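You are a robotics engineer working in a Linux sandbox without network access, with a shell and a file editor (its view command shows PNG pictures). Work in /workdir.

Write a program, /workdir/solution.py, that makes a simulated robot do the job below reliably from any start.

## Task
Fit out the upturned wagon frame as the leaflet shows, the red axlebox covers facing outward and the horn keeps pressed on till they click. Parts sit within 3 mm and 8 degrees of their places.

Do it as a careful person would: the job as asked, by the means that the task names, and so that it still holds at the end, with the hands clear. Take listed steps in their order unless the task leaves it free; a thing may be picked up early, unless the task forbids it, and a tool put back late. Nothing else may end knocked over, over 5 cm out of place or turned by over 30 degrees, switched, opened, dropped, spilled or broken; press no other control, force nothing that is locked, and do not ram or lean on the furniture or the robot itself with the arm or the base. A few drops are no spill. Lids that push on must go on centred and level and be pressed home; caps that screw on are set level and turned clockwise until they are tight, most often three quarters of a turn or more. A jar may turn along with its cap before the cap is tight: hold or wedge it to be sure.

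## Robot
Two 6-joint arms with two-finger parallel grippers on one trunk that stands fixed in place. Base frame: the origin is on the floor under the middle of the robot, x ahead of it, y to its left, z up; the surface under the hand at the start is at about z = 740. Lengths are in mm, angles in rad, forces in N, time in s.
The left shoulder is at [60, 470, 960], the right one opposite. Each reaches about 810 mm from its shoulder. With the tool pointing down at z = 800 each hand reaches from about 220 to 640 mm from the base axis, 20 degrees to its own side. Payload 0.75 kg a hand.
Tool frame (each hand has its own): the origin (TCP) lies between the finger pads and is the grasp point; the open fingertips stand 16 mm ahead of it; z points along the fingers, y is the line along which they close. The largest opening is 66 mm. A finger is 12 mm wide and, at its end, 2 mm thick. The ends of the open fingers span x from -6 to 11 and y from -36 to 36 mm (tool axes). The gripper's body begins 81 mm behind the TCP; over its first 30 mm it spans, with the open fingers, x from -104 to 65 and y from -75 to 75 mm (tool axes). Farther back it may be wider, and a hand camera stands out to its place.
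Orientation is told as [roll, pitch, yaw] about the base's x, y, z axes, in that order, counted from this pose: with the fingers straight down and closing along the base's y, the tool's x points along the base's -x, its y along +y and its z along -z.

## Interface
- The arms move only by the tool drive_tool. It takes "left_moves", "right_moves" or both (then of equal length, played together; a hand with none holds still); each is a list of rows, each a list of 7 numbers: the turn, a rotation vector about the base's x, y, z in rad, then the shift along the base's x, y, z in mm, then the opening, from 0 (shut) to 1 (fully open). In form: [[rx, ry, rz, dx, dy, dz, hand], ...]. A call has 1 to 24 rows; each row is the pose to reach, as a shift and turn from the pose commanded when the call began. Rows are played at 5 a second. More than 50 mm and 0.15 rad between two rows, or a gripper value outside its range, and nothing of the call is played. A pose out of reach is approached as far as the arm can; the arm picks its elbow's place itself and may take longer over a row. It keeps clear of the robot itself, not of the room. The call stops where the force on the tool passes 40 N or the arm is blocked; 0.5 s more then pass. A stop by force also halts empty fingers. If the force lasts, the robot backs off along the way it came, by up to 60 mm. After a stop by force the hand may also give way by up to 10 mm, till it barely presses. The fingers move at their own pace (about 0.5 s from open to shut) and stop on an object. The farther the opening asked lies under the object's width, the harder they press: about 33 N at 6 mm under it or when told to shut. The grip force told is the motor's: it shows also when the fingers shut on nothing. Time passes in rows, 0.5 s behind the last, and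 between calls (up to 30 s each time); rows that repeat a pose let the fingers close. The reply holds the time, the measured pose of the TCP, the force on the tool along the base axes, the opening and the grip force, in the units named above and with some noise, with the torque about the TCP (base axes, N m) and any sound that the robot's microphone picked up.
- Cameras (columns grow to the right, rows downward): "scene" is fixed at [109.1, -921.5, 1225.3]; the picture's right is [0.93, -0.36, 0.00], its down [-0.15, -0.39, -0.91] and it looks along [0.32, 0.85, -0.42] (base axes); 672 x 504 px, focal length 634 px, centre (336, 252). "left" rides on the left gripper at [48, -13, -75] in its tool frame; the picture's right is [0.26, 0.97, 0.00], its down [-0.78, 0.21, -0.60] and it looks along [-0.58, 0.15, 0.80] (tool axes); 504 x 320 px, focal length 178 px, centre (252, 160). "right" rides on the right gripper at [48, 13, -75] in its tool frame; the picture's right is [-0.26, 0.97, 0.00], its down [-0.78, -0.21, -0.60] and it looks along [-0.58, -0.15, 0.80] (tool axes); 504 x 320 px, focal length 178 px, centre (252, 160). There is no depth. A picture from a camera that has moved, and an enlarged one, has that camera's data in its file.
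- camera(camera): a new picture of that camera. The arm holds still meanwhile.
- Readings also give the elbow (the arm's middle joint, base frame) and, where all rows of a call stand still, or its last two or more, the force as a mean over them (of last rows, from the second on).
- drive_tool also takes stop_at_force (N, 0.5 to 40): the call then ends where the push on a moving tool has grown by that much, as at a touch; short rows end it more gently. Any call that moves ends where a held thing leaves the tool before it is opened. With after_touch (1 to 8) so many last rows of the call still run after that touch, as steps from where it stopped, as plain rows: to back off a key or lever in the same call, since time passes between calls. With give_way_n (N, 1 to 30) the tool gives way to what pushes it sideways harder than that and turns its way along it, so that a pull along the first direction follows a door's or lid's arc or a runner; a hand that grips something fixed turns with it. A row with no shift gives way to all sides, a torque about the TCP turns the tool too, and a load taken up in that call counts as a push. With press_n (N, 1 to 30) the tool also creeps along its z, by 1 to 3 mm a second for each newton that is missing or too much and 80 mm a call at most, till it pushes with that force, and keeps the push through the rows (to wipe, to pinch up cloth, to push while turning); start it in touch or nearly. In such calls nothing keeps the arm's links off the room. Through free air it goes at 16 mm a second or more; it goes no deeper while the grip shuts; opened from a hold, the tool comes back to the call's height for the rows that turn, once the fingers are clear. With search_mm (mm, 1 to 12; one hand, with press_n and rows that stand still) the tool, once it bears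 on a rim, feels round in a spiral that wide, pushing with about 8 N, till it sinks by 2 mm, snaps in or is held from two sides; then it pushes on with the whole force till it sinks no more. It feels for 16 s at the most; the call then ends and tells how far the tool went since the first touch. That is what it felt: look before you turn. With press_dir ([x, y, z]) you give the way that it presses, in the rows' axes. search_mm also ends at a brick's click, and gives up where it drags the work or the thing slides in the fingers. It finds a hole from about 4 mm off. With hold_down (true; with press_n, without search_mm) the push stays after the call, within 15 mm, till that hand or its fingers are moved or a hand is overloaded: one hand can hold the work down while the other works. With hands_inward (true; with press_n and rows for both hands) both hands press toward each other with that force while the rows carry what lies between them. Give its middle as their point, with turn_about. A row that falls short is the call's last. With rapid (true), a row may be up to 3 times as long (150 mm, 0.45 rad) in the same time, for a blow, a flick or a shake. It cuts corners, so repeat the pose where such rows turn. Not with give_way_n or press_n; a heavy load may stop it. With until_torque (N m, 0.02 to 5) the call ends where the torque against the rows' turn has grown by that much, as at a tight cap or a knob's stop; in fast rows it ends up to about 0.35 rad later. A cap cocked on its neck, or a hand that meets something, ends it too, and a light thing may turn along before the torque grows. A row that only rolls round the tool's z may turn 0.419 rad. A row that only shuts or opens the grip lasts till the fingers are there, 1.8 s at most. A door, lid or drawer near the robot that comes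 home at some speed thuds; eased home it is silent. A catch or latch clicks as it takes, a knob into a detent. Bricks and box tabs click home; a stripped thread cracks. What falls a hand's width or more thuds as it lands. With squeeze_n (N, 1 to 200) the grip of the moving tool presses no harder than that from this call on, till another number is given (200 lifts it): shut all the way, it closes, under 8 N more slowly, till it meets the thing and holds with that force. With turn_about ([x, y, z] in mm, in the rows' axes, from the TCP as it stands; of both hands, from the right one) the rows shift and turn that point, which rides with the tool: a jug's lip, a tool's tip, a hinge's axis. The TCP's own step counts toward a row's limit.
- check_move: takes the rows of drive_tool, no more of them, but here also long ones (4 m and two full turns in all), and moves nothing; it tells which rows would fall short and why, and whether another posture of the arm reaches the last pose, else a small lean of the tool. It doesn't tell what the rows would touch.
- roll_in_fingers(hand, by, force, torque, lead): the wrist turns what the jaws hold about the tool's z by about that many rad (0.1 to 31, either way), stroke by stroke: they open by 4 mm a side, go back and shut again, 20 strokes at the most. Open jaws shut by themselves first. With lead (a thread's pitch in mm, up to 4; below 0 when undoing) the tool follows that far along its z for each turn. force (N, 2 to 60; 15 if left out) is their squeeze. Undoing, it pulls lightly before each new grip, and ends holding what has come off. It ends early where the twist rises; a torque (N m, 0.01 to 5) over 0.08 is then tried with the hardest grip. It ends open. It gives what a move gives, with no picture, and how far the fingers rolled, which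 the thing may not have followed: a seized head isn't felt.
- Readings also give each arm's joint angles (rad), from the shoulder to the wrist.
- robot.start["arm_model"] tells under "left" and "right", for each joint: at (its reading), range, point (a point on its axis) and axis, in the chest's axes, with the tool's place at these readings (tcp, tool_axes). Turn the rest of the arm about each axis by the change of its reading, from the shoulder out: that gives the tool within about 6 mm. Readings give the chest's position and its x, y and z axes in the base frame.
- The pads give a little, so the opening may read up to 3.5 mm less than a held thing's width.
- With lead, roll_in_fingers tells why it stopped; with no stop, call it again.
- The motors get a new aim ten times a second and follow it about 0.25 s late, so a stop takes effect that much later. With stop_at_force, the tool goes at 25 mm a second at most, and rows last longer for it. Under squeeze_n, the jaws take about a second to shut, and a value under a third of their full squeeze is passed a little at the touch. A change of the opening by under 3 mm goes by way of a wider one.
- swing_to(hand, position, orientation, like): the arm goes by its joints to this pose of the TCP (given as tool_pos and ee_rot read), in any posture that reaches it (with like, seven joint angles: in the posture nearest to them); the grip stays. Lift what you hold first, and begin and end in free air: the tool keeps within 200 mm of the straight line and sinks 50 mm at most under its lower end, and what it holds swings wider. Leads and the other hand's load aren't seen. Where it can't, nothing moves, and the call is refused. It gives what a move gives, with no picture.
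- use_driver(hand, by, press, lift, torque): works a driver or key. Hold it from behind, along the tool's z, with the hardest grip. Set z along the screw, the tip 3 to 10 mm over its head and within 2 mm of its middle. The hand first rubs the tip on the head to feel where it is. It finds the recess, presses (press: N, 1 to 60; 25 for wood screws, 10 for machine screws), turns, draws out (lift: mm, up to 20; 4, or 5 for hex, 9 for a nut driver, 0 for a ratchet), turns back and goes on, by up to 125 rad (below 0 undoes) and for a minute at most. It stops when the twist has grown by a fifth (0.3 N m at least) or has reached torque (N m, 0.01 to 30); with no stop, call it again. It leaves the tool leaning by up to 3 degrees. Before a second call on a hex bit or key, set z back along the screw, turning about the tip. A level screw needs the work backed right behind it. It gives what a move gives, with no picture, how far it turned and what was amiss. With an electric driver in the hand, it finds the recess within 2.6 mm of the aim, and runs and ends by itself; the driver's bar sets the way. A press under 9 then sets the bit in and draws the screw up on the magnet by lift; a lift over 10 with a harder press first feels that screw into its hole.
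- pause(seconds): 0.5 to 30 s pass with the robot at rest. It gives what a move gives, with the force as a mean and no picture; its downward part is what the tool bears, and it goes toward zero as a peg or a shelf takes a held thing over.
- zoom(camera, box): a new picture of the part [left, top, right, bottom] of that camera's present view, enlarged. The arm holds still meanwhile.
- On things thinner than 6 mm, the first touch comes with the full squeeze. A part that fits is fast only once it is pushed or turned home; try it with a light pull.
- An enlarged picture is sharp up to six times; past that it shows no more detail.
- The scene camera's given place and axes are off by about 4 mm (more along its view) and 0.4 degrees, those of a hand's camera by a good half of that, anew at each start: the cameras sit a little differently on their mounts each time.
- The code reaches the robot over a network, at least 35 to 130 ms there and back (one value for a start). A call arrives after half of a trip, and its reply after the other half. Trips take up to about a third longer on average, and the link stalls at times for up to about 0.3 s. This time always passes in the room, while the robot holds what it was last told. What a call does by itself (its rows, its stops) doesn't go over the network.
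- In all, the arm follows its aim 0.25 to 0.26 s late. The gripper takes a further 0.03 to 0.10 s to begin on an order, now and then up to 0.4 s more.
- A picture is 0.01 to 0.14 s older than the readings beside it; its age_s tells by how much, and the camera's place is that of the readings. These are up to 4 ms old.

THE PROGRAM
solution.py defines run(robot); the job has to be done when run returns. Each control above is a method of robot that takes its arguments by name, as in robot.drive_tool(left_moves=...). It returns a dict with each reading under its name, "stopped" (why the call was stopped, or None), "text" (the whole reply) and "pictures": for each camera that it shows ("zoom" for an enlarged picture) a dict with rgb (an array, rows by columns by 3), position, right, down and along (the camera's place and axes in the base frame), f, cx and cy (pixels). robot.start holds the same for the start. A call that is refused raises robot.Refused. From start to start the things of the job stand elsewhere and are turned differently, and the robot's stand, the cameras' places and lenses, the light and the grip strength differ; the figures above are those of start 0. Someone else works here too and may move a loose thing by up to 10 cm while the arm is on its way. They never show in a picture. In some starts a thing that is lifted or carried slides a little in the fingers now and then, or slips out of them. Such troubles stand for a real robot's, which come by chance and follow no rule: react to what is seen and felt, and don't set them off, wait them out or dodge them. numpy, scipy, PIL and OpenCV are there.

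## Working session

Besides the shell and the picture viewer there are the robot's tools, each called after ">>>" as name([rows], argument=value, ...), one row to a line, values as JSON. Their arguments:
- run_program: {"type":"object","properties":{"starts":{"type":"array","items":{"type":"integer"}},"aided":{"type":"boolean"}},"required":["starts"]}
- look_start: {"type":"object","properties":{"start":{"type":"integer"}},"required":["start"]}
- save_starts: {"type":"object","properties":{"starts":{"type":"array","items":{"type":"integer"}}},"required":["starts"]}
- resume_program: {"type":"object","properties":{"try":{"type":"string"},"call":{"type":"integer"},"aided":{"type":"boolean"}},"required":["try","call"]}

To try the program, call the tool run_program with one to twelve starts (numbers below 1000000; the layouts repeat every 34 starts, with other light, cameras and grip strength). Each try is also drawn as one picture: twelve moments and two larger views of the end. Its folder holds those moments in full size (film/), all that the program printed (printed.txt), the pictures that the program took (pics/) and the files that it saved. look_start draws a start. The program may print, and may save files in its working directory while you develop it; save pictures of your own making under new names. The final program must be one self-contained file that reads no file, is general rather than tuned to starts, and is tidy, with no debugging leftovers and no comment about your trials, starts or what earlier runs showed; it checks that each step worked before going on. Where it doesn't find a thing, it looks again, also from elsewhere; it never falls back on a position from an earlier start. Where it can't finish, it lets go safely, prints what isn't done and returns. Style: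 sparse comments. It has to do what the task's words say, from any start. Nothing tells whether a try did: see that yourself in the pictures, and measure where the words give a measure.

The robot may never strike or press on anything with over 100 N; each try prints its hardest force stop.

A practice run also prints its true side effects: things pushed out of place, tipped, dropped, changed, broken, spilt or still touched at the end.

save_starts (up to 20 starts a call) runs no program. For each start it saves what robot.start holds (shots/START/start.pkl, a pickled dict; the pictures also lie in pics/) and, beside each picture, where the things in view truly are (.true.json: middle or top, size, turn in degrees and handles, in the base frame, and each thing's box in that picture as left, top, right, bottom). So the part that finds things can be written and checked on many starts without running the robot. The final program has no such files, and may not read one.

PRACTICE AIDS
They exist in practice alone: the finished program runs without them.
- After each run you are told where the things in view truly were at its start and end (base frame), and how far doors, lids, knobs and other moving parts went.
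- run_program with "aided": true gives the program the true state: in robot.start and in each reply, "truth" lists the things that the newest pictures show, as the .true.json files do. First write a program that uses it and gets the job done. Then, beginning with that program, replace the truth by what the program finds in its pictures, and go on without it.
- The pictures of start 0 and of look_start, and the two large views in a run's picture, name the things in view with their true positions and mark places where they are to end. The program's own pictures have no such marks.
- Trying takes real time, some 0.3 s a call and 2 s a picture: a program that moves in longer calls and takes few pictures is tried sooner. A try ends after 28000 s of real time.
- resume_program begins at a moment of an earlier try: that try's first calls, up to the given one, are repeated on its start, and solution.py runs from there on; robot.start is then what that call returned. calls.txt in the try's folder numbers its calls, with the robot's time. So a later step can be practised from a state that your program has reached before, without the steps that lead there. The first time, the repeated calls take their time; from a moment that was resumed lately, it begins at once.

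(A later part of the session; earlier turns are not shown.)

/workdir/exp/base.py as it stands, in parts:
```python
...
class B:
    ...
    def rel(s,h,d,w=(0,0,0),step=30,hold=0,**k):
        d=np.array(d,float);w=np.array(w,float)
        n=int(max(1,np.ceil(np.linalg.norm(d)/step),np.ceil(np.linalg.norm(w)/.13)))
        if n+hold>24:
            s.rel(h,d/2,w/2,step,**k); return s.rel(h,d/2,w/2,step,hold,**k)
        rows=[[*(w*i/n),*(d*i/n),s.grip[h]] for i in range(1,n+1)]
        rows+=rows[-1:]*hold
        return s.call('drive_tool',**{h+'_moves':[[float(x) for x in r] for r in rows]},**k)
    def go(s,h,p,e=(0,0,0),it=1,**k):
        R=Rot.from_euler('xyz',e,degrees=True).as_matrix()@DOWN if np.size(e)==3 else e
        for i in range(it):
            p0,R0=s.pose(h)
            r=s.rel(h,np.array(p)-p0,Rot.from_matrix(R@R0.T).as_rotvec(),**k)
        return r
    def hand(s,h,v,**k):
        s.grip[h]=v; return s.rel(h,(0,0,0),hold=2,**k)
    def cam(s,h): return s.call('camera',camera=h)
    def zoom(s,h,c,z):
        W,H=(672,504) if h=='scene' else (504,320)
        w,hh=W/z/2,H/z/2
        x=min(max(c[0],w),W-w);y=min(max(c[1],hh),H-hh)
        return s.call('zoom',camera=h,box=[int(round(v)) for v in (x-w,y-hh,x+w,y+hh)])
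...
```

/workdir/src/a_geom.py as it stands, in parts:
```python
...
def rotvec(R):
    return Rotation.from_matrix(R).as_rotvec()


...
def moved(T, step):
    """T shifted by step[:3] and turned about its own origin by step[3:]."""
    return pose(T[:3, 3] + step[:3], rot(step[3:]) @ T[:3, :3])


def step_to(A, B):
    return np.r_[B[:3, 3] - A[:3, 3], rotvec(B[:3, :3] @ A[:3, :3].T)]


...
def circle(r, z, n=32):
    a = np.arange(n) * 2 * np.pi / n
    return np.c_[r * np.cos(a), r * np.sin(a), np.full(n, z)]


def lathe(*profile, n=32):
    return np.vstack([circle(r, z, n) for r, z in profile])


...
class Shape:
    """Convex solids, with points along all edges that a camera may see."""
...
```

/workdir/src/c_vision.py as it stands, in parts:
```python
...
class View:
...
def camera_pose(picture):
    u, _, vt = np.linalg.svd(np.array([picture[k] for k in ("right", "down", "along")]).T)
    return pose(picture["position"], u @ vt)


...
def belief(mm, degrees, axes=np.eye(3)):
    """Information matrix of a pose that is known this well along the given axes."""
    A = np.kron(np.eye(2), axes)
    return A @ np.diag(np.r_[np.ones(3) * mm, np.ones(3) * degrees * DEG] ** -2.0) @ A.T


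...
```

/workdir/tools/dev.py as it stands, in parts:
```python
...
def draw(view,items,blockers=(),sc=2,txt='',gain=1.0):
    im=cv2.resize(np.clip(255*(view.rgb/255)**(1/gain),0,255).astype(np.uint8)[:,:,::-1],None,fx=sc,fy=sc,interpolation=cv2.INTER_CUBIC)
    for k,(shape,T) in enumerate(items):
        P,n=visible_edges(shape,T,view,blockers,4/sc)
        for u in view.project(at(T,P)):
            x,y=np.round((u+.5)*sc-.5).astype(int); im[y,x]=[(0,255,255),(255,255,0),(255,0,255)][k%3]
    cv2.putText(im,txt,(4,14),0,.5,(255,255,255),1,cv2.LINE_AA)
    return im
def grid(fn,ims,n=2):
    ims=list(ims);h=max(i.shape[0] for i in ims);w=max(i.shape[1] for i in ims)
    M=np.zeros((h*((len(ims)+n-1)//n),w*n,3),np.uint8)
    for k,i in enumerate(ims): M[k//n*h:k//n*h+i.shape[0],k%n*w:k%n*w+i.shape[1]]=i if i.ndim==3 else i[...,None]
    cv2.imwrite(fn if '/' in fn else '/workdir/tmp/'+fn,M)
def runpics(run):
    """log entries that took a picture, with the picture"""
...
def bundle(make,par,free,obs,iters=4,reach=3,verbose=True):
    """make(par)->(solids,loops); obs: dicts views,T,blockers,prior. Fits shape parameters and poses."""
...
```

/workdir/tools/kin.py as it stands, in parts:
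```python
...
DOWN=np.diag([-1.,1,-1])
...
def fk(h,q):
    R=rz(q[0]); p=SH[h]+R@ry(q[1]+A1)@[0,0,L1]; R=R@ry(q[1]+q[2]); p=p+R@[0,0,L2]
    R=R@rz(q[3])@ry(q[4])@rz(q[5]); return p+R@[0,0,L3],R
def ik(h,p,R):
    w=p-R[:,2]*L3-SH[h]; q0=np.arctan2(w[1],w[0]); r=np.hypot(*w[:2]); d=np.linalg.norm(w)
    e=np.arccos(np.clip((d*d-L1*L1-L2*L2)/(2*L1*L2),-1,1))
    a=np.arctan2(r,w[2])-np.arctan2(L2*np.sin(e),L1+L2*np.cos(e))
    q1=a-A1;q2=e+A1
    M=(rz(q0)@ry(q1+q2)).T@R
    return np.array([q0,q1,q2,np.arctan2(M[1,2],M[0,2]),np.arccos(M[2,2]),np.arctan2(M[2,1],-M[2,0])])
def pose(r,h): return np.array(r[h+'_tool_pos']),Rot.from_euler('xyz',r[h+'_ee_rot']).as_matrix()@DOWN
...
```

View /workdir/tmp/a.png

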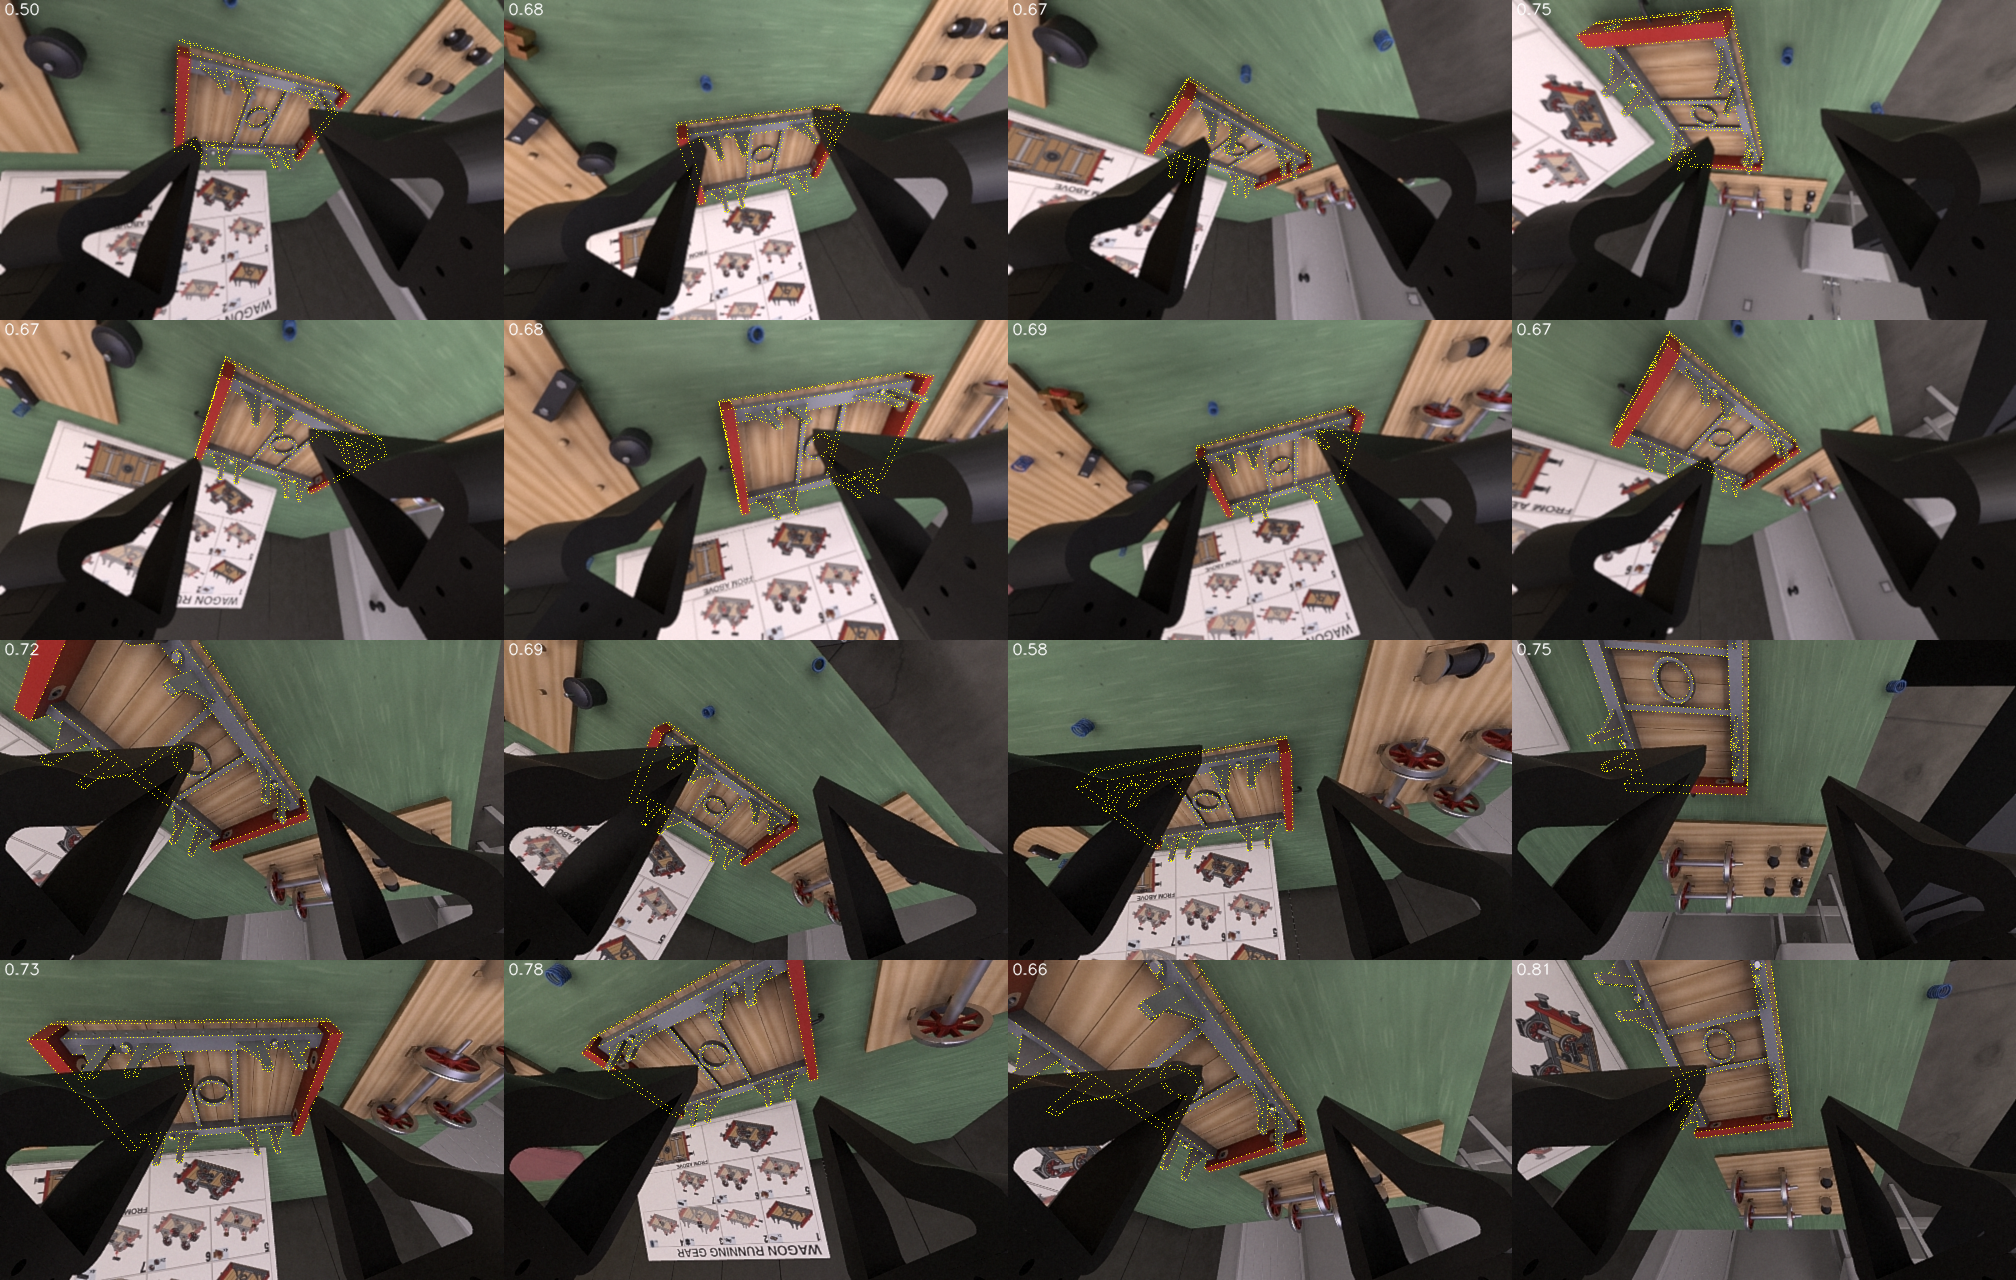

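```bash
cd /workdir/tools; cat > cal2.py <<'E'
from dev import *
import kin
O=pickle.load(open('../tmp/cal1.pkl','rb'))
for run in sorted({o['run'] for o in O}):
  L=pickle.load(open(f'../runs/{run}/log.pkl','rb'));c=np.array(L[0]['rep']['truth'][0]['centre'])
  for h in('right','left'):
    D=[o for o in O if o['run']==run and o['h']==h and o['score']>.58]
    for o in D:
        o['q']=kin.ik(h,o['Tr'][:3,3],o['Tr'][:3,:3]);o['M']=inv(o['Tr'])@o['C']
        prev=[l for l in L if l['n']<o['n'] and l['name']=='drive_tool'][-2]
        o['dir']=np.clip((o['q']-kin.ik(h,*kin.pose(prev['rep'],h)))/.03,-1,1)
    def res(x,mode):
        r=[]
        for o in D:
            q=o['q']+x[:6]*DEG
            if mode>=1: q=q+x[12:18]*DEG*o['dir']
            if mode>=2: q=q+x[18:24]*DEG*(o['q']-np.mean([k['q'] for k in D],0))
            Cm=pose(*kin.fk(h,q))@moved(o['M'],np.r_[x[6:9],x[9:12]*DEG])
            E=o['Ct']@inv(Cm)
            r.append(np.r_[at(E,c)-c-x[24:27],rotvec(E[:3,:3])/DEG*4])
        return np.r_[np.ravel(r),x[6:9]/5,x[9:12],x[12:24]*.1,x[24:27]]
    for mode in(0,1,2):
        s=least_squares(res,np.zeros(27),args=(mode,),loss='cauchy')
        r=s.fun[:6*len(D)].reshape(-1,6)/[1,1,1,4,4,4]
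        print(run,h,len(D),'off',s.x[:6],'cam',s.x[6:12] if mode==0 else s.x[6+6*mode:12+6*mode],'res',np.median(abs(r),0)*1.48)
E
python3 cal2.py
```

```text
004_start2 right 14 off [-0.72 -0.58  0.78  2.36 -0.96 -1.46] cam [ 3.31  0.28 -2.78  0.09 -0.12  0.01] res [0.21 0.19 0.33 0.14 0.19 0.06]
004_start2 right 14 off [-0.71 -0.72  0.93  2.37 -0.96 -1.45] cam [ 0.01  0.01 -0.01 -0.   -0.01 -0.02] res [0.25 0.2  0.36 0.15 0.19 0.06]
004_start2 right 14 off [-0.71 -0.67  0.91  2.38 -1.   -1.47] cam [ 0.26 -0.11  0.17  0.33  0.35  0.04] res [0.24 0.15 0.42 0.14 0.17 0.04]
004_start2 left 16 off [ 1.06  0.09 -0.26 -2.35  1.07  0.35] cam [-2.05 -0.64  4.46  0.23 -0.03  0.02] res [0.21 0.3  0.15 0.06 0.08 0.04]
004_start2 left 16 off [ 1.06  0.14 -0.29 -2.35  1.05  0.33] cam [-0.02 -0.    0.    0.01 -0.01 -0.02] res [0.18 0.21 0.15 0.06 0.09 0.05]
004_start2 left 16 off [ 1.07  0.27 -0.35 -2.34  0.97  0.33] cam [-0.17 -0.05 -0.01  0.26 -0.02  0.02] res [0.16 0.24 0.18 0.07 0.07 0.03]
004_start5 right 15 off [-0.33 -0.46  0.66  1.32 -1.04 -3.85] cam [ 2.63  3.33  0.79 -0.06 -0.06 -0.07] res [0.36 0.44 0.71 0.16 0.13 0.1 ]
004_start5 right 15 off [-0.32 -0.47  0.58  1.31 -0.94 -3.83] cam [ 0.02  0.05  0.06 -0.02  0.02 -0.01] res [0.37 0.28 0.67 0.17 0.15 0.08]
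004_start5 right 15 off [-0.3  -0.5   0.61  1.31 -0.93 -3.82] cam [-0.14  0.72  0.44 -0.23  0.21  0.05] res [0.37 0.31 0.32 0.22 0.11 0.08]
004_start5 left 16 off [ 1.08 -0.34  0.1  -3.14  1.34  1.73] cam [-2.53  1.86  1.35  0.47  0.04 -0.03] res [0.43 0.43 0.43 0.16 0.22 0.09]
004_start5 left 16 off [ 1.22 -0.22 -0.14 -3.18  1.43  1.88] cam [ 0.01  0.01 -0.    0.02 -0.08  0.01] res [0.47 0.3  0.49 0.21 0.22 0.09]
004_start5 left 16 off [ 1.25  0.04 -0.47 -3.19  1.45  1.93] cam [ 0.12  0.3   0.19  0.64 -0.08  0.05] res [0.39 0.25 0.39 0.2  0.17 0.09]
004_start8 right 16 off [ 0.59 -0.06  0.23 -1.05  2.06 -2.66] cam [ 0.79 -3.33 -1.77  0.17 -0.01  0.08] res [0.16 0.27 0.24 0.14 0.05 0.1 ]
004_start8 right 16 off [ 0.58 -0.1   0.29 -1.05  2.04 -2.67] cam [-0.01 -0.02 -0.03 -0.01 -0.01  0.01] res [0.14 0.17 0.19 0.13 0.06 0.09]
004_start8 right 16 off [ 0.59 -0.33  0.53 -1.04  2.05 -2.66] cam [ 0.19  0.02 -0.08 -0.18 -0.08  0.08] res [0.15 0.21 0.17 0.14 0.07 0.07]
004_start8 left 16 off [ 1.06 -0.03 -0.04 -2.22  3.28 -1.16] cam [ 0.74  0.6  -2.9  -0.1   0.13 -0.02] res [0.32 0.22 0.32 0.06 0.11 0.08]
004_start8 left 16 off [ 1.11  0.1  -0.24 -2.23  3.33 -1.11] cam [-0.01  0.01  0.03  0.01 -0.01 -0.03] res [0.24 0.18 0.38 0.08 0.1  0.09]
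004_start8 left 16 off [ 1.17  0.32 -0.47 -2.22  3.34 -1.06] cam [-0.11  0.03  0.22  0.07  0.3  -0.03] res [0.15 0.21 0.3  0.1  0.12 0.09]
```

```bash
cd /workdir; cat > exp/e3.py <<'E'
def proj(c,P):
    d=np.array(P,float)-c['position']; return np.array([c['cx']+c['f']*(d@c['right'])/(d@c['along']),c['cy']+c['f']*(d@c['down'])/(d@c['along'])])
OFF={'right':np.radians([.59,-.06,.23,-1.05,2.06,-2.66]),'left':np.radians([1.06,-.03,-.04,-2.22,3.28,-1.16])}
CO={'right':[.8,-3.3,-1.8],'left':[.7,.6,-2.9]}
def main(b):
    sc=b.r.start['pictures']['scene']
    if sc['position'][1]<0:
        h='right'
        b.go('left',(200,650,1050))
        for a in (-100,-55,-10,35,80,125,170):
            b.go(h,(345,-150,1020),(0,0,a),it=2)
            b.tag='grip'
            b.zoom('scene',proj(sc,(345,-150,1090)),2.6)
            b.zoom('scene',proj(sc,(345,-150,1045)),6)
        b.go(h,(345,-150,1020),(0,0,50))
        b.go(h,(300,-450,1020))
        for h in('right','left'):
            b.go(h,(400,100 if h=='left' else -100,1000))
            b.go(h,(590,0,930),(0,-35,0))
            b.tag='fing'
            for o in(1,.75,.5,.25,0):
                b.hand(h,o); b.rel(h,(0,0,0),hold=1); b.cam(h); b.zoom(h,(252,150),2.5); print(b.last[h+'_gripper_width'],b.last[h+'_gripper_force'],end='; ')
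            b.go(h,(300,450 if h=='left' else -450,1020))
        return
    for h,name,P,yaws in[('right','keep',(364,-99,746),(-60,10,70,140)),('right','box',(312,-188,750),(-80,-30,20,70,120,170)),('right','cyl',(406,-362,771),(-40,60,140)),('right','spring',(509,-285,759),(-40,50,130)),
          ('left','spring',(340,40,749),(-140,-50,40)),('left','buffer',(329,221,762),(-160,-100,-40,20,80)),('left','wheel',(513,221,781),(-140,-90,-40,10))]:
        b.tag=name
        c0=b.r.start['pictures'][h];p0,R0=pose(b.r.start,h)
        if h=='left' and name=='spring': b.go('right',(300,-450,950))
        b.go(h,np.array(P)+[0,0,130])
        for k,a in enumerate(yaws):
            R=Rot.from_euler('xyz',[0,-25*(k%2) if abs(a)<110 else 0,a],degrees=True).as_matrix()@DOWN
            p=np.array(P)+[0,0,75 if name=='wheel' else 55 if name=='cyl' else 45]+R[:,0]*[1,1,0]*(15+30*(R[2,0]!=0))
            p,R=fk(h,ik(h,p,R)-OFF[h])
            b.go(h,p,R,it=2,hold=2); b.rel(h,(0,0,0),hold=2)
            p,R=fk(h,ik(h,*b.pose(h))+OFF[h])
            c=dict(c0,position=p+R@(R0.T@(c0['position']-p0)+CO[h]),**{k:R@R0.T@c0[k] for k in('right','down','along')})
            b.zoom(h,proj(c,P),{'wheel':1.6,'cyl':3.5,'spring':6,'box':6}.get(name,4.5))
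        b.rel(h,(0,0,100))
E
cat tools/kin.py exp/base.py exp/e3.py > solution.py
```

```text
(no output)
```

>>> run_program(starts=[8,13])

```text
start 8: the program ran to its end; ended at 192 s after 128 calls; force stops 0; side effects: none; picture: runs/005_start8/film.png
truly, at the start (base frame, mm): wagon frame middle [551.0, -23.0, 774.0], turned -92.0 degrees; axle spring middle [340.0, 40.0, 749.0], turned -103.0 degrees; axlebox middle [305.0, -322.0, 750.0], turned -132.0 degrees; buffer middle [331.0, 316.0, 762.0], turned -1.0 degrees; axlebox middle [480.0, -367.0, 760.0], turned 35.0 degrees; buffer middle [329.0, 221.0, 762.0], turned -1.0 degrees; axle spring middle [509.0, -285.0, 759.0], turned 6.0 degrees; axlebox middle [649.0, -239.0, 750.0], turned 113.0 degrees; buffer middle [389.0, 330.0, 762.0], turned 179.0 degrees; axle spring middle [598.0, -258.0, 759.0], turned -84.0 degrees; axlebox middle [312.0, -188.0, 750.0], turned 44.0 degrees; buffer middle [387.0, 235.0, 762.0], turned 179.0 degrees; wheelset middle [515.0, 321.0, 781.0], turned -91.0 degrees; wheelset middle [513.0, 221.0, 781.0], turned -91.0 degrees; brake cylinder middle [406.0, -362.0, 771.0], turned 136.0 degrees; horn keep middle [364.0, -99.0, 746.0], turned 117.0 degrees
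truly, at the end (base frame, mm): wagon frame middle [551.0, -23.0, 774.0], turned -92.0 degrees; axle spring middle [340.0, 40.0, 749.0], turned -103.0 degrees; axlebox middle [305.0, -322.0, 750.0], turned -132.0 degrees; buffer middle [331.0, 316.0, 762.0], turned -1.0 degrees; axle spring middle [533.0, -480.0, 749.0], turned 123.0 degrees; axlebox middle [480.0, -367.0, 760.0], turned 35.0 degrees; buffer middle [329.0, 221.0, 762.0], turned -1.0 degrees; axle spring middle [509.0, -285.0, 759.0], turned 6.0 degrees; axlebox middle [649.0, -239.0, 750.0], turned 113.0 degrees; buffer middle [389.0, 330.0, 762.0], turned 179.0 degrees; axle spring middle [598.0, -258.0, 759.0], turned -84.0 degrees; axlebox middle [312.0, -188.0, 750.0], turned 44.0 degrees; buffer middle [387.0, 235.0, 762.0], turned 179.0 degrees; wheelset middle [515.0, 321.0, 781.0], turned -91.0 degrees; wheelset middle [513.0, 221.0, 781.0], turned -91.0 degrees; brake cylinder middle [406.0, -362.0, 771.0], turned 136.0 degrees

start 13: the program ran to its end; ended at 75 s after 77 calls; force stops 0; side effects: none; picture: runs/005_start13/film.png
truly, at the start (base frame, mm): wagon frame middle [521.0, -1.0, 774.0], turned -89.0 degrees; axle spring middle [445.0, -400.0, 759.0], turned -118.0 degrees; axlebox middle [391.0, -108.0, 750.0], turned -2.0 degrees; buffer middle [338.0, 369.0, 762.0], turned 1.0 degrees; axle spring middle [692.0, -352.0, 749.0], turned 145.0 degrees; axlebox middle [374.0, -287.0, 760.0], turned -13.0 degrees; buffer middle [339.0, 274.0, 762.0], turned 1.0 degrees; axle spring middle [303.0, 5.0, 749.0], turned -160.0 degrees; axlebox middle [316.0, -94.0, 750.0], turned 127.0 degrees; buffer middle [395.0, 384.0, 762.0], turned -179.0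 degrees; axle spring middle [609.0, -384.0, 759.0], turned -4.0 degrees; axlebox middle [436.0, -220.0, 760.0], turned -139.0 degrees; buffer middle [396.0, 289.0, 762.0], turned -179.0 degrees; wheelset middle [522.0, 379.0, 781.0], turned -89.0 degrees; wheelset middle [523.0, 279.0, 781.0], turned -89.0 degrees; brake cylinder middle [448.0, -459.0, 761.0], turned -78.0 degrees
truly, at the end (base frame, mm): wagon frame middle [521.0, -1.0, 774.0], turned -89.0 degrees; axle spring middle [445.0, -400.0, 759.0], turned -118.0 degrees; axlebox middle [391.0, -108.0, 750.0], turned -2.0 degrees; buffer middle [338.0, 369.0, 762.0], turned 1.0 degrees; axle spring middle [692.0, -352.0, 749.0], turned 145.0 degrees; axlebox middle [374.0, -287.0, 760.0], turned -13.0 degrees; buffer middle [339.0, 274.0, 762.0], turned 1.0 degrees; axle spring middle [303.0, 5.0, 749.0], turned -160.0 degrees; axlebox middle [316.0, -94.0, 750.0], turned 127.0 degrees; buffer middle [395.0, 384.0, 762.0], turned -179.0 degrees; axle spring middle [609.0, -384.0, 759.0], turned -4.0 degrees; axlebox middle [436.0, -220.0, 760.0], turned -139.0 degrees; buffer middle [396.0, 289.0, 762.0], turned -179.0 degrees; wheelset middle [522.0, 379.0, 781.0], turned -89.0 degrees; wheelset middle [523.0, 279.0, 781.0], turned -89.0 degrees; brake cylinder middle [448.0, -459.0, 761.0], turned -78.0 degrees
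65.9 0.0; 50.0 0.1; 33.1 0.1; 16.9 0.0; 0.0 25.7; 65.9 0.1; 50.0 0.1; 33.1 0.1; 15.8 0.1; 0.0 25.9;
```

```bash
cd /workdir/tools; python3 - <<'E'
from dev import *
import kin
L,E=runpics('005_start13')
ims=[]
for k,e in enumerate([e for e in E if e['tag']=='grip']):
    if k//2 in(2,4):
        ims.append(draw(View(e['pic']),[],sc=1.3,gain=2))
grid('a.png',ims,2)
L,E=runpics('005_start8')
grid('b.png',[draw(View(e['pic']),[],sc=.75,txt=str(k)) for k,e in enumerate(E)],5)
E
```

```text
(no output)
```

View /workdir/tmp/a.png

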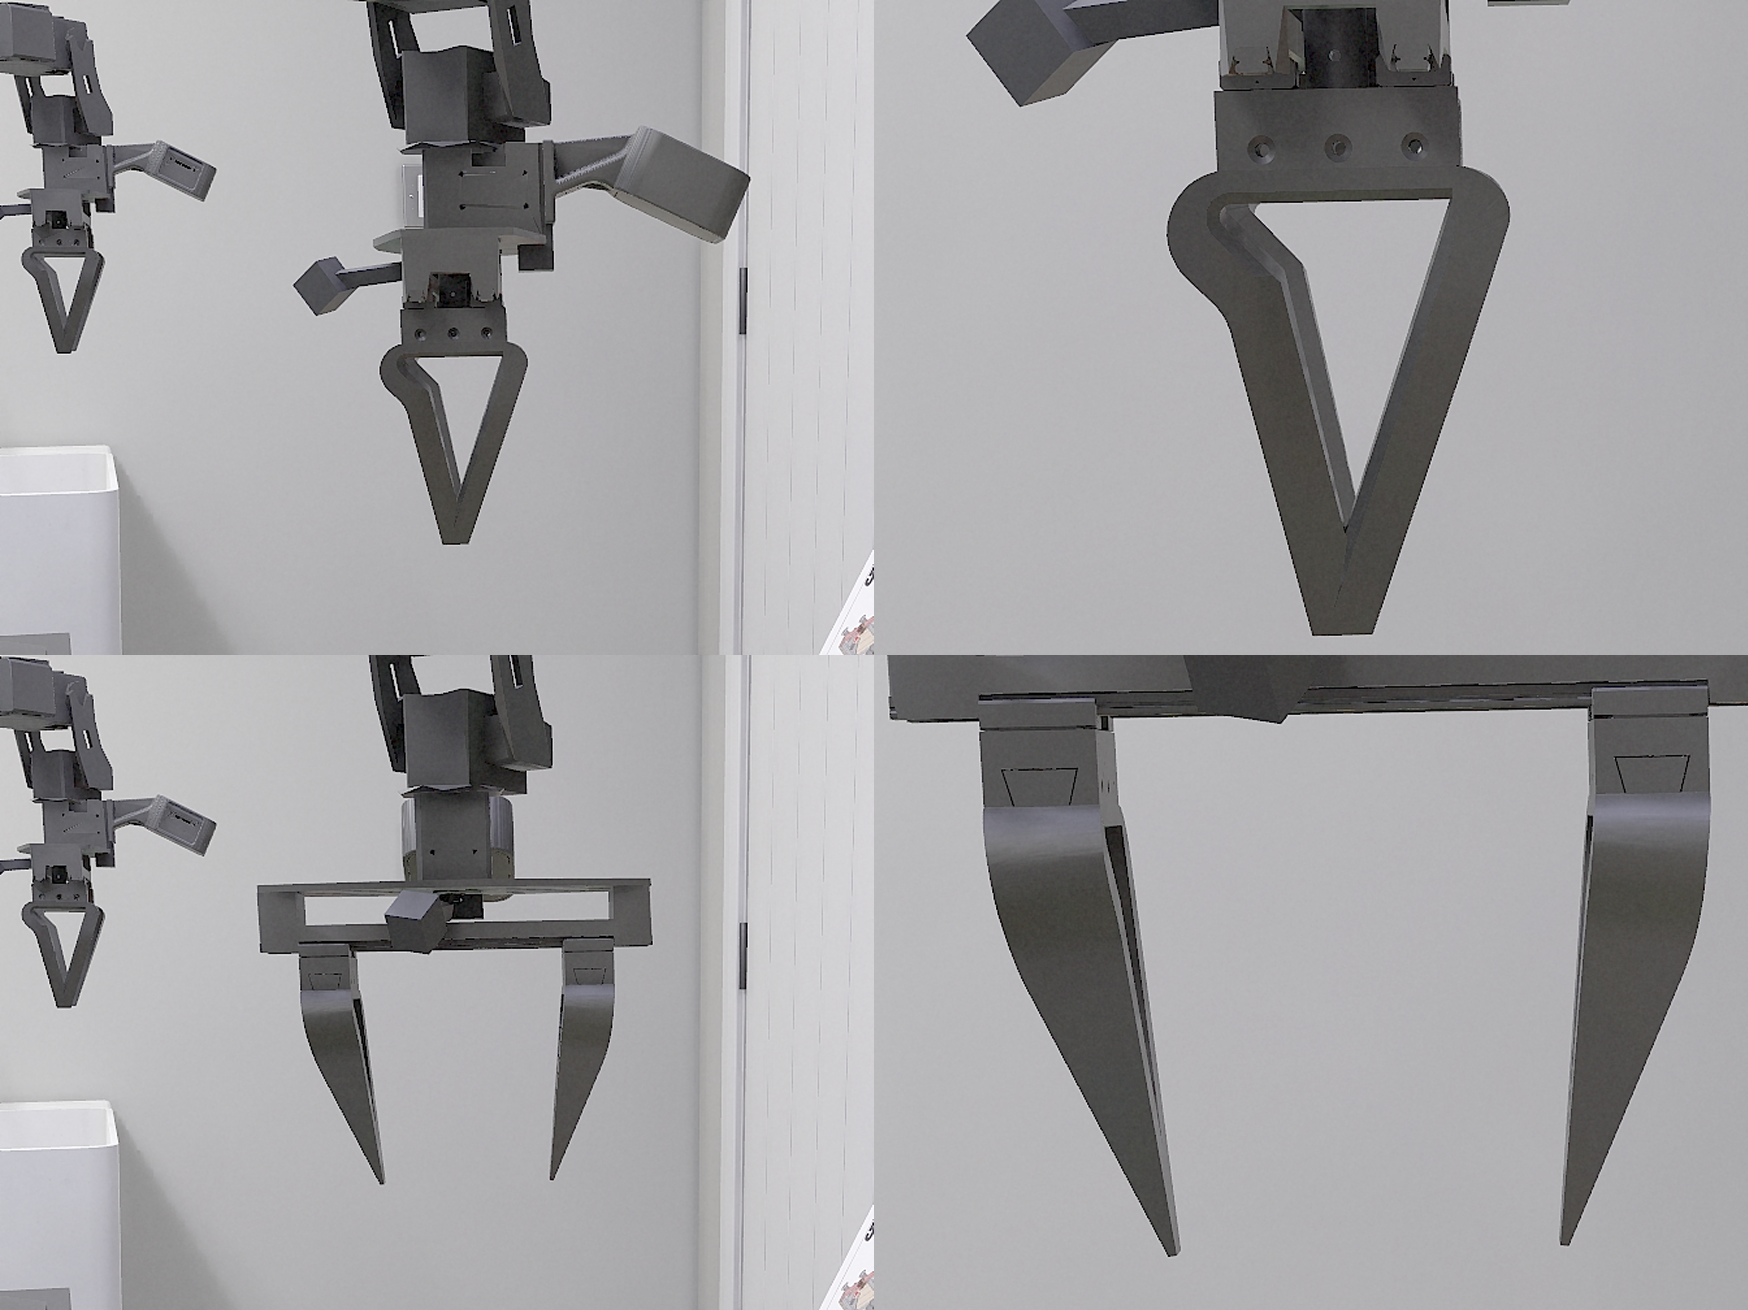

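View /workdir/tmp/b.png

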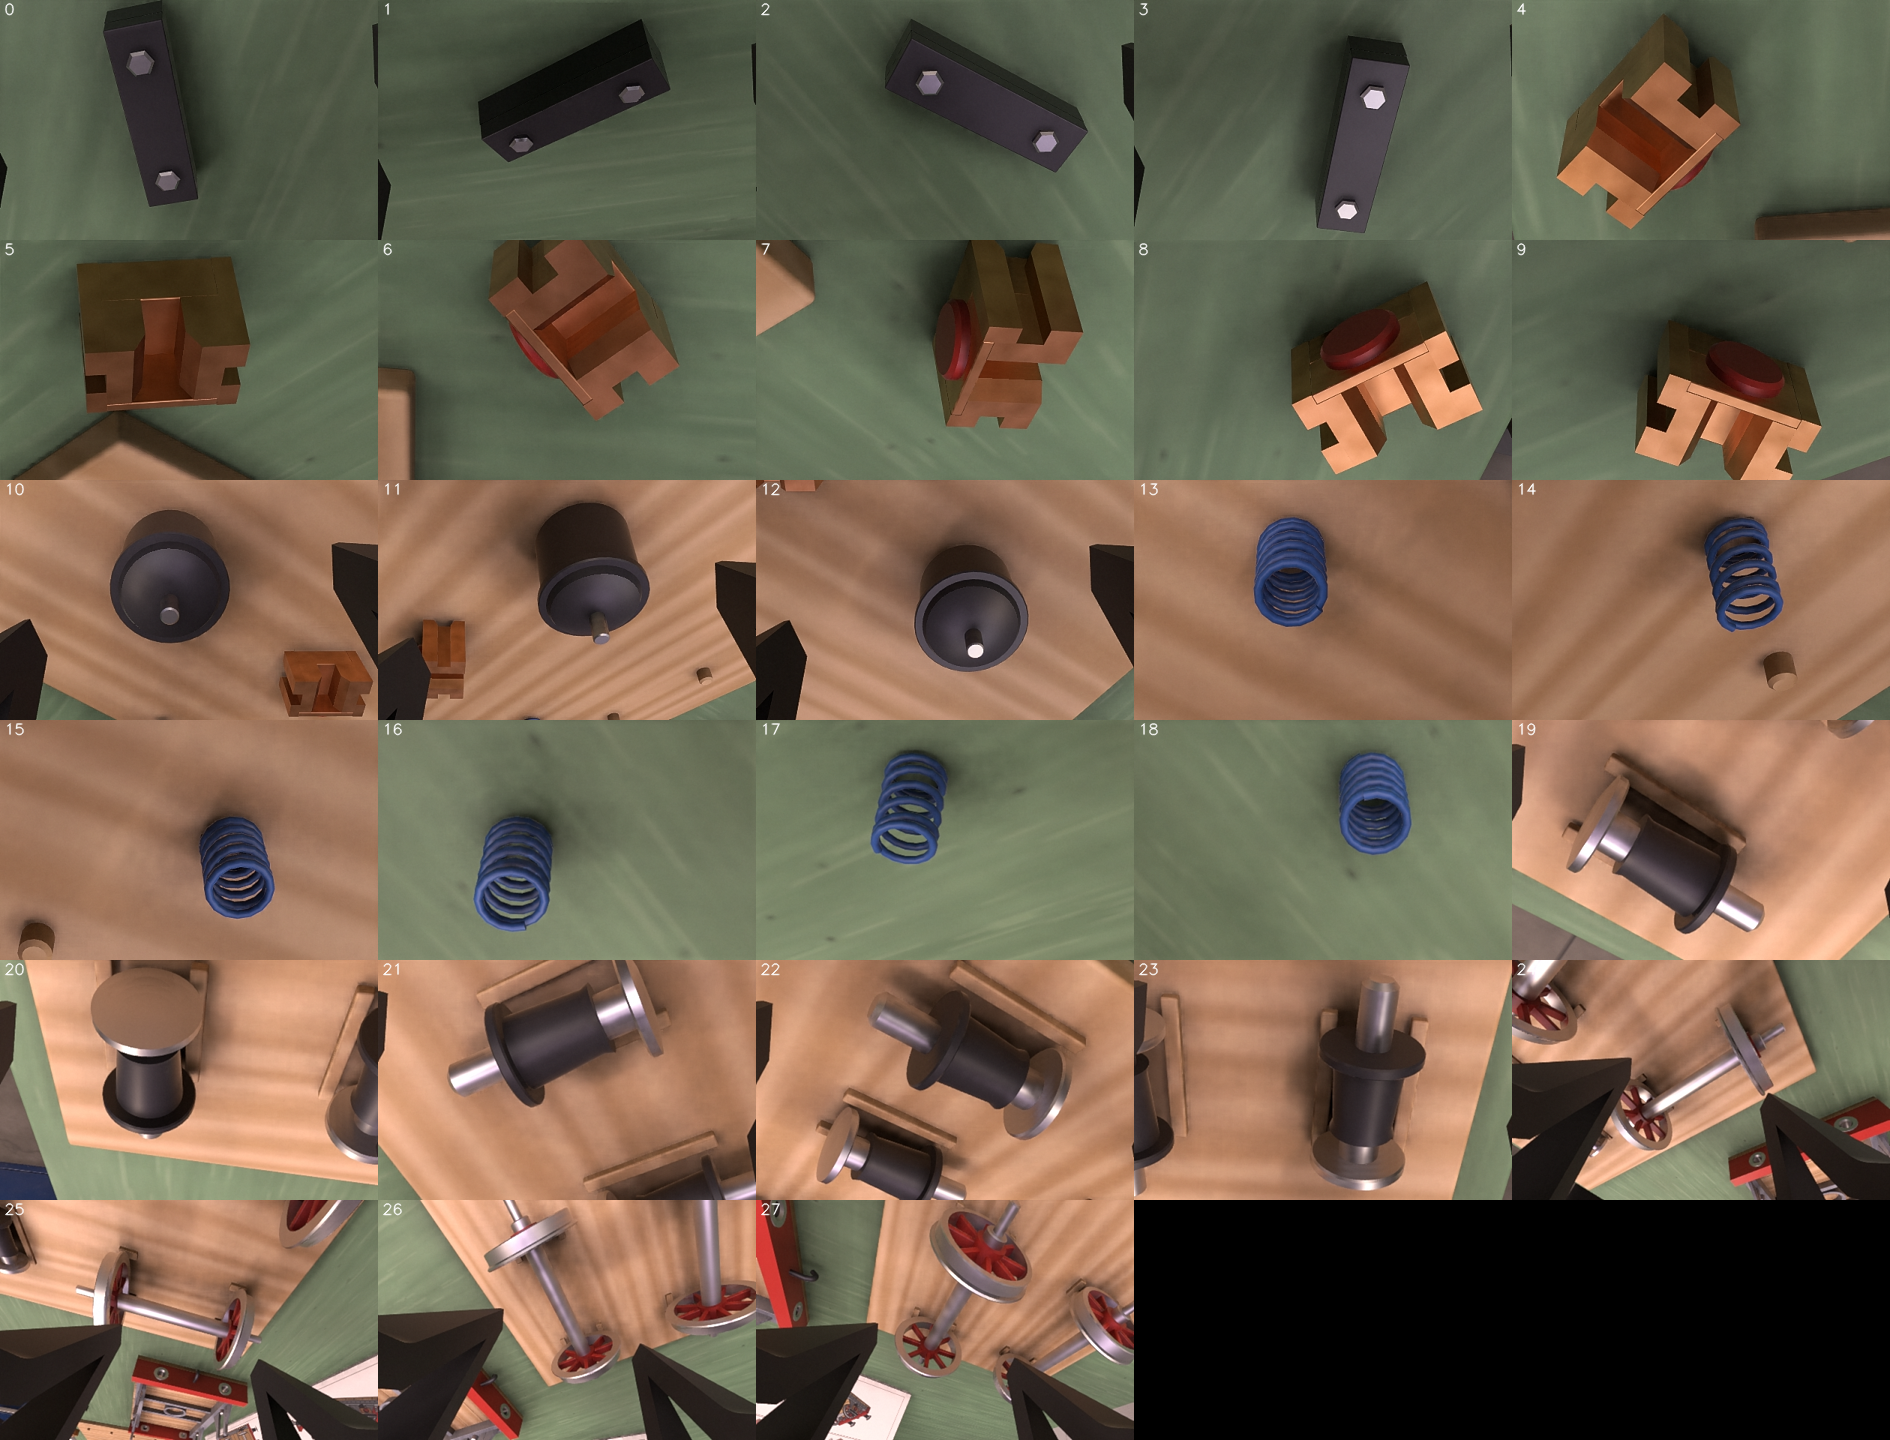

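```bash
cd /workdir/tools; cat > m_parts.py <<'E'
from dev import *
import kin
OFF={'right':np.radians([.59,-.06,.23,-1.05,2.06,-2.66]),'left':np.radians([1.06,-.03,-.04,-2.22,3.28,-1.16])}
CO={'right':[.8,-3.3,-1.8,.17*DEG,0,.08*DEG],'left':[.7,.6,-2.9,-.1*DEG,.13*DEG,0]}
L,E=runpics('005_start8')
for e in E:
    h=e['args']['camera'];Tr=pose(*kin.pose(e['last'],h))
    e['v']=View(e['pic'],pose(*kin.fk(h,kin.ik(h,Tr[:3,3],Tr[:3,:3])+OFF[h]))@moved(inv(Tr)@camera_pose(e['pic']),np.array(CO[h])))
def keep(p):
    g=type('o',(),p)
    return [(box((-g.x,g.x),(-g.y,g.y),(0,g.z)),'black')]+[(lathe((g.r,g.z),(g.r,g.h),n=6)+[s*g.b,0,0],'steel') for s in(1,-1)],[]
def abox(p):
    g=type('o',(),p);S=[]
    S.append((box((-g.s,g.s),(-g.y,g.y),(0,g.f)),'b'))
    S.append((box((-g.s2,g.s2),(g.w,g.y),(g.f,g.z)),'b'))
    for s in(1,-1):
        S.append((np.vstack([box((s*g.s,s*g.gx),(-g.y,g.y),(0,g.sz)),box((s*g.s2,s*g.gx),(-g.y,g.y),(g.z,))]),'b'))
        for t in(1,-1): S.append((np.vstack([box((s*g.gx,s*g.x),(t*g.gy,t*g.y),(g.gz,g.z)),box((s*g.gx,s*g.x),(t*g.gy2,t*g.y),(0,))]),'b'))
    S.append((lathe((g.r,g.y),(g.r,g.c1),(g.r2,g.c2))[:,[0,2,1]]+[0,0,g.cz],'red'))
    return S,[]
def cyl(p):
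    g=type('o',(),p)
    return [(lathe((g.r,0),(g.r,g.a),n=48),'k'),(lathe((g.R,g.a),(g.R,g.b),n=48),'k'),(lathe((g.r2,g.b),(g.r3,g.c)),'k'),(lathe((g.p,g.c),(g.p,g.h),n=20),'s')],[]
def buf(p):
    g=type('o',(),p)
    return [(lathe((g.p2,g.a),(g.p,g.a2),(g.p,0)),'s'),(lathe((g.f,0),(g.f,g.b)),'k'),(lathe((g.r1,g.b),(g.r2,g.c)),'k'),(lathe((g.m,g.c),(g.m,g.d)),'s'),(lathe((g.h,g.d),(g.h,g.e)),'s')],[]
def wheel(p):
    g=type('o',(),p);S=[(lathe((g.r,-g.a),(g.r,g.a)),'s')];Lp=[]
    for s in(1,-1):
        S+=[(lathe((g.F,s*g.a),(g.F,s*g.b),n=64),'s'),(lathe((g.T,s*g.b),(g.T2,s*g.c),n=64),'s'),(lathe((g.hub,s*g.c),(g.hub,s*g.d)),'s'),(lathe((g.j,s*g.d),(g.j,s*g.e),n=20),'s')]
        Lp+=[(circle(g.ri,s*(g.a-.01),64),-s*Z),(circle(g.ri,s*(g.c+.01),64),s*Z)]
    return S,Lp
Rz=lambda a:rot(Z*a*DEG)
J={'keep':(keep,dict(x=22,y=6,z=11,r=3,h=12.3,b=14.2),pose((364,-99,740),Rz(117))),
'box':(abox,dict(x=13.5,y=8,z=20,s=3.4,s2=5.5,sz=17,f=9,w=6,gx=10,gy=2.5,gy2=3.8,gz=2,r=6.5,r2=5.5,c1=10,c2=11,cz=11),pose((312,-188,740),Rz(44))),
'cyl':(cyl,dict(r=16,a=28,R=17.5,b=30,r2=15,r3=13,c=33,p=2.5,h=42),pose((406,-362,750))),
'buffer':(buf,dict(p2=3,p=4,a=-14,a2=-13,f=12,b=3,r1=8.5,r2=8,c=23,m=5.5,d=31,h=12,e=34),pose((329,221,762),Rz(-1)@rot(-X*np.pi/2))@pose((0,0,-10))),
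'wheel':(wheel,dict(r=6,a=44,F=31.5,b=46,T=28,T2=28,c=53,hub=7,d=56,j=3,e=71,ri=23),pose((513,221,781.5),Rz(-91)@rot(X*np.pi/2)))}
if __name__=='__main__':
  ims=[]
  for n in sys.argv[1:]:
    mk,par,T=J[n];V=[e['v'] for e in E if e['tag']==n];sh=Shape(*mk(par))
    F=max([fit(sh,T0,V,prior=belief(2,2),reaches=(14,10,8,6,4)) for T0 in (T,T@pose(R=Rz(180)))],key=lambda f:f.score)
    obs=[dict(views=V,T=F.T)]
    for r in(12,8,5): par,sh=bundle(mk,par,list(par),obs,4,r,False)
    obs=[dict(views=[v],T=obs[0]['T'],prior=belief(.15,.1)) for v in V]
    for r in(5,3,2): par,sh=bundle(mk,par,list(par),obs,4,r,r==2)
    print(n,step_to(T,obs[0]['anchor']),np.array([step_to(o['anchor'],o['T'])[:3] for o in obs]).std(0))
    ims+=[draw(o['views'][0],[(sh,o['T'])],sc=1.2,gain=1.3) for o in (obs[:3] if n!='box' else obs[1::2])]
  grid('a.png',ims,3)
E
python3 m_parts.py keep box cyl buffer wheel
```

```text
score 0.180 x=21.90 y=4.97 z=12.32 r=0.94 h=10.15 b=14.33
keep [-2.12  4.04  0.08 -0.12 -0.05  3.13] [0.07 0.08 0.05]
score 0.150 x=12.68 y=8.10 z=21.16 s=4.47 s2=5.77 sz=17.39 f=9.90 w=4.01 gx=9.78 gy=1.79 gy2=0.98 gz=1.14 r=5.46 r2=6.06 c1=8.73 c2=10.28 cz=10.39
box [-0.95  5.45  0.88  0.24  0.06  0.03] [0.1  0.06 0.03]
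score 0.589 r=15.85 a=27.25 R=16.61 b=27.26 r2=16.64 r3=14.67 c=27.81 p=2.42 h=38.15
cyl [-8.82  1.23  2.11  0.03  0.03  0.09] [0.14 0.07 0.21]
score 0.169 p2=4.93 p=4.16 a=-15.85 a2=-13.40 f=12.00 b=1.01 r1=8.70 r2=8.36 c=21.12 m=3.31 d=30.40 h=11.93 e=32.48
buffer [-1.84  1.98  2.05 -0.07  0.14  0.01] [0.06 0.07 0.07]
score 0.647 r=6.04 a=46.21 F=28.57 b=46.10 T=30.88 T2=2.69 c=47.31 hub=6.02 d=55.00 j=-0.00 e=72.46 ri=19.47
wheel [-6.44  0.58 -1.42  0.01  0.    0.  ] [0.16 0.24 0.16]
```

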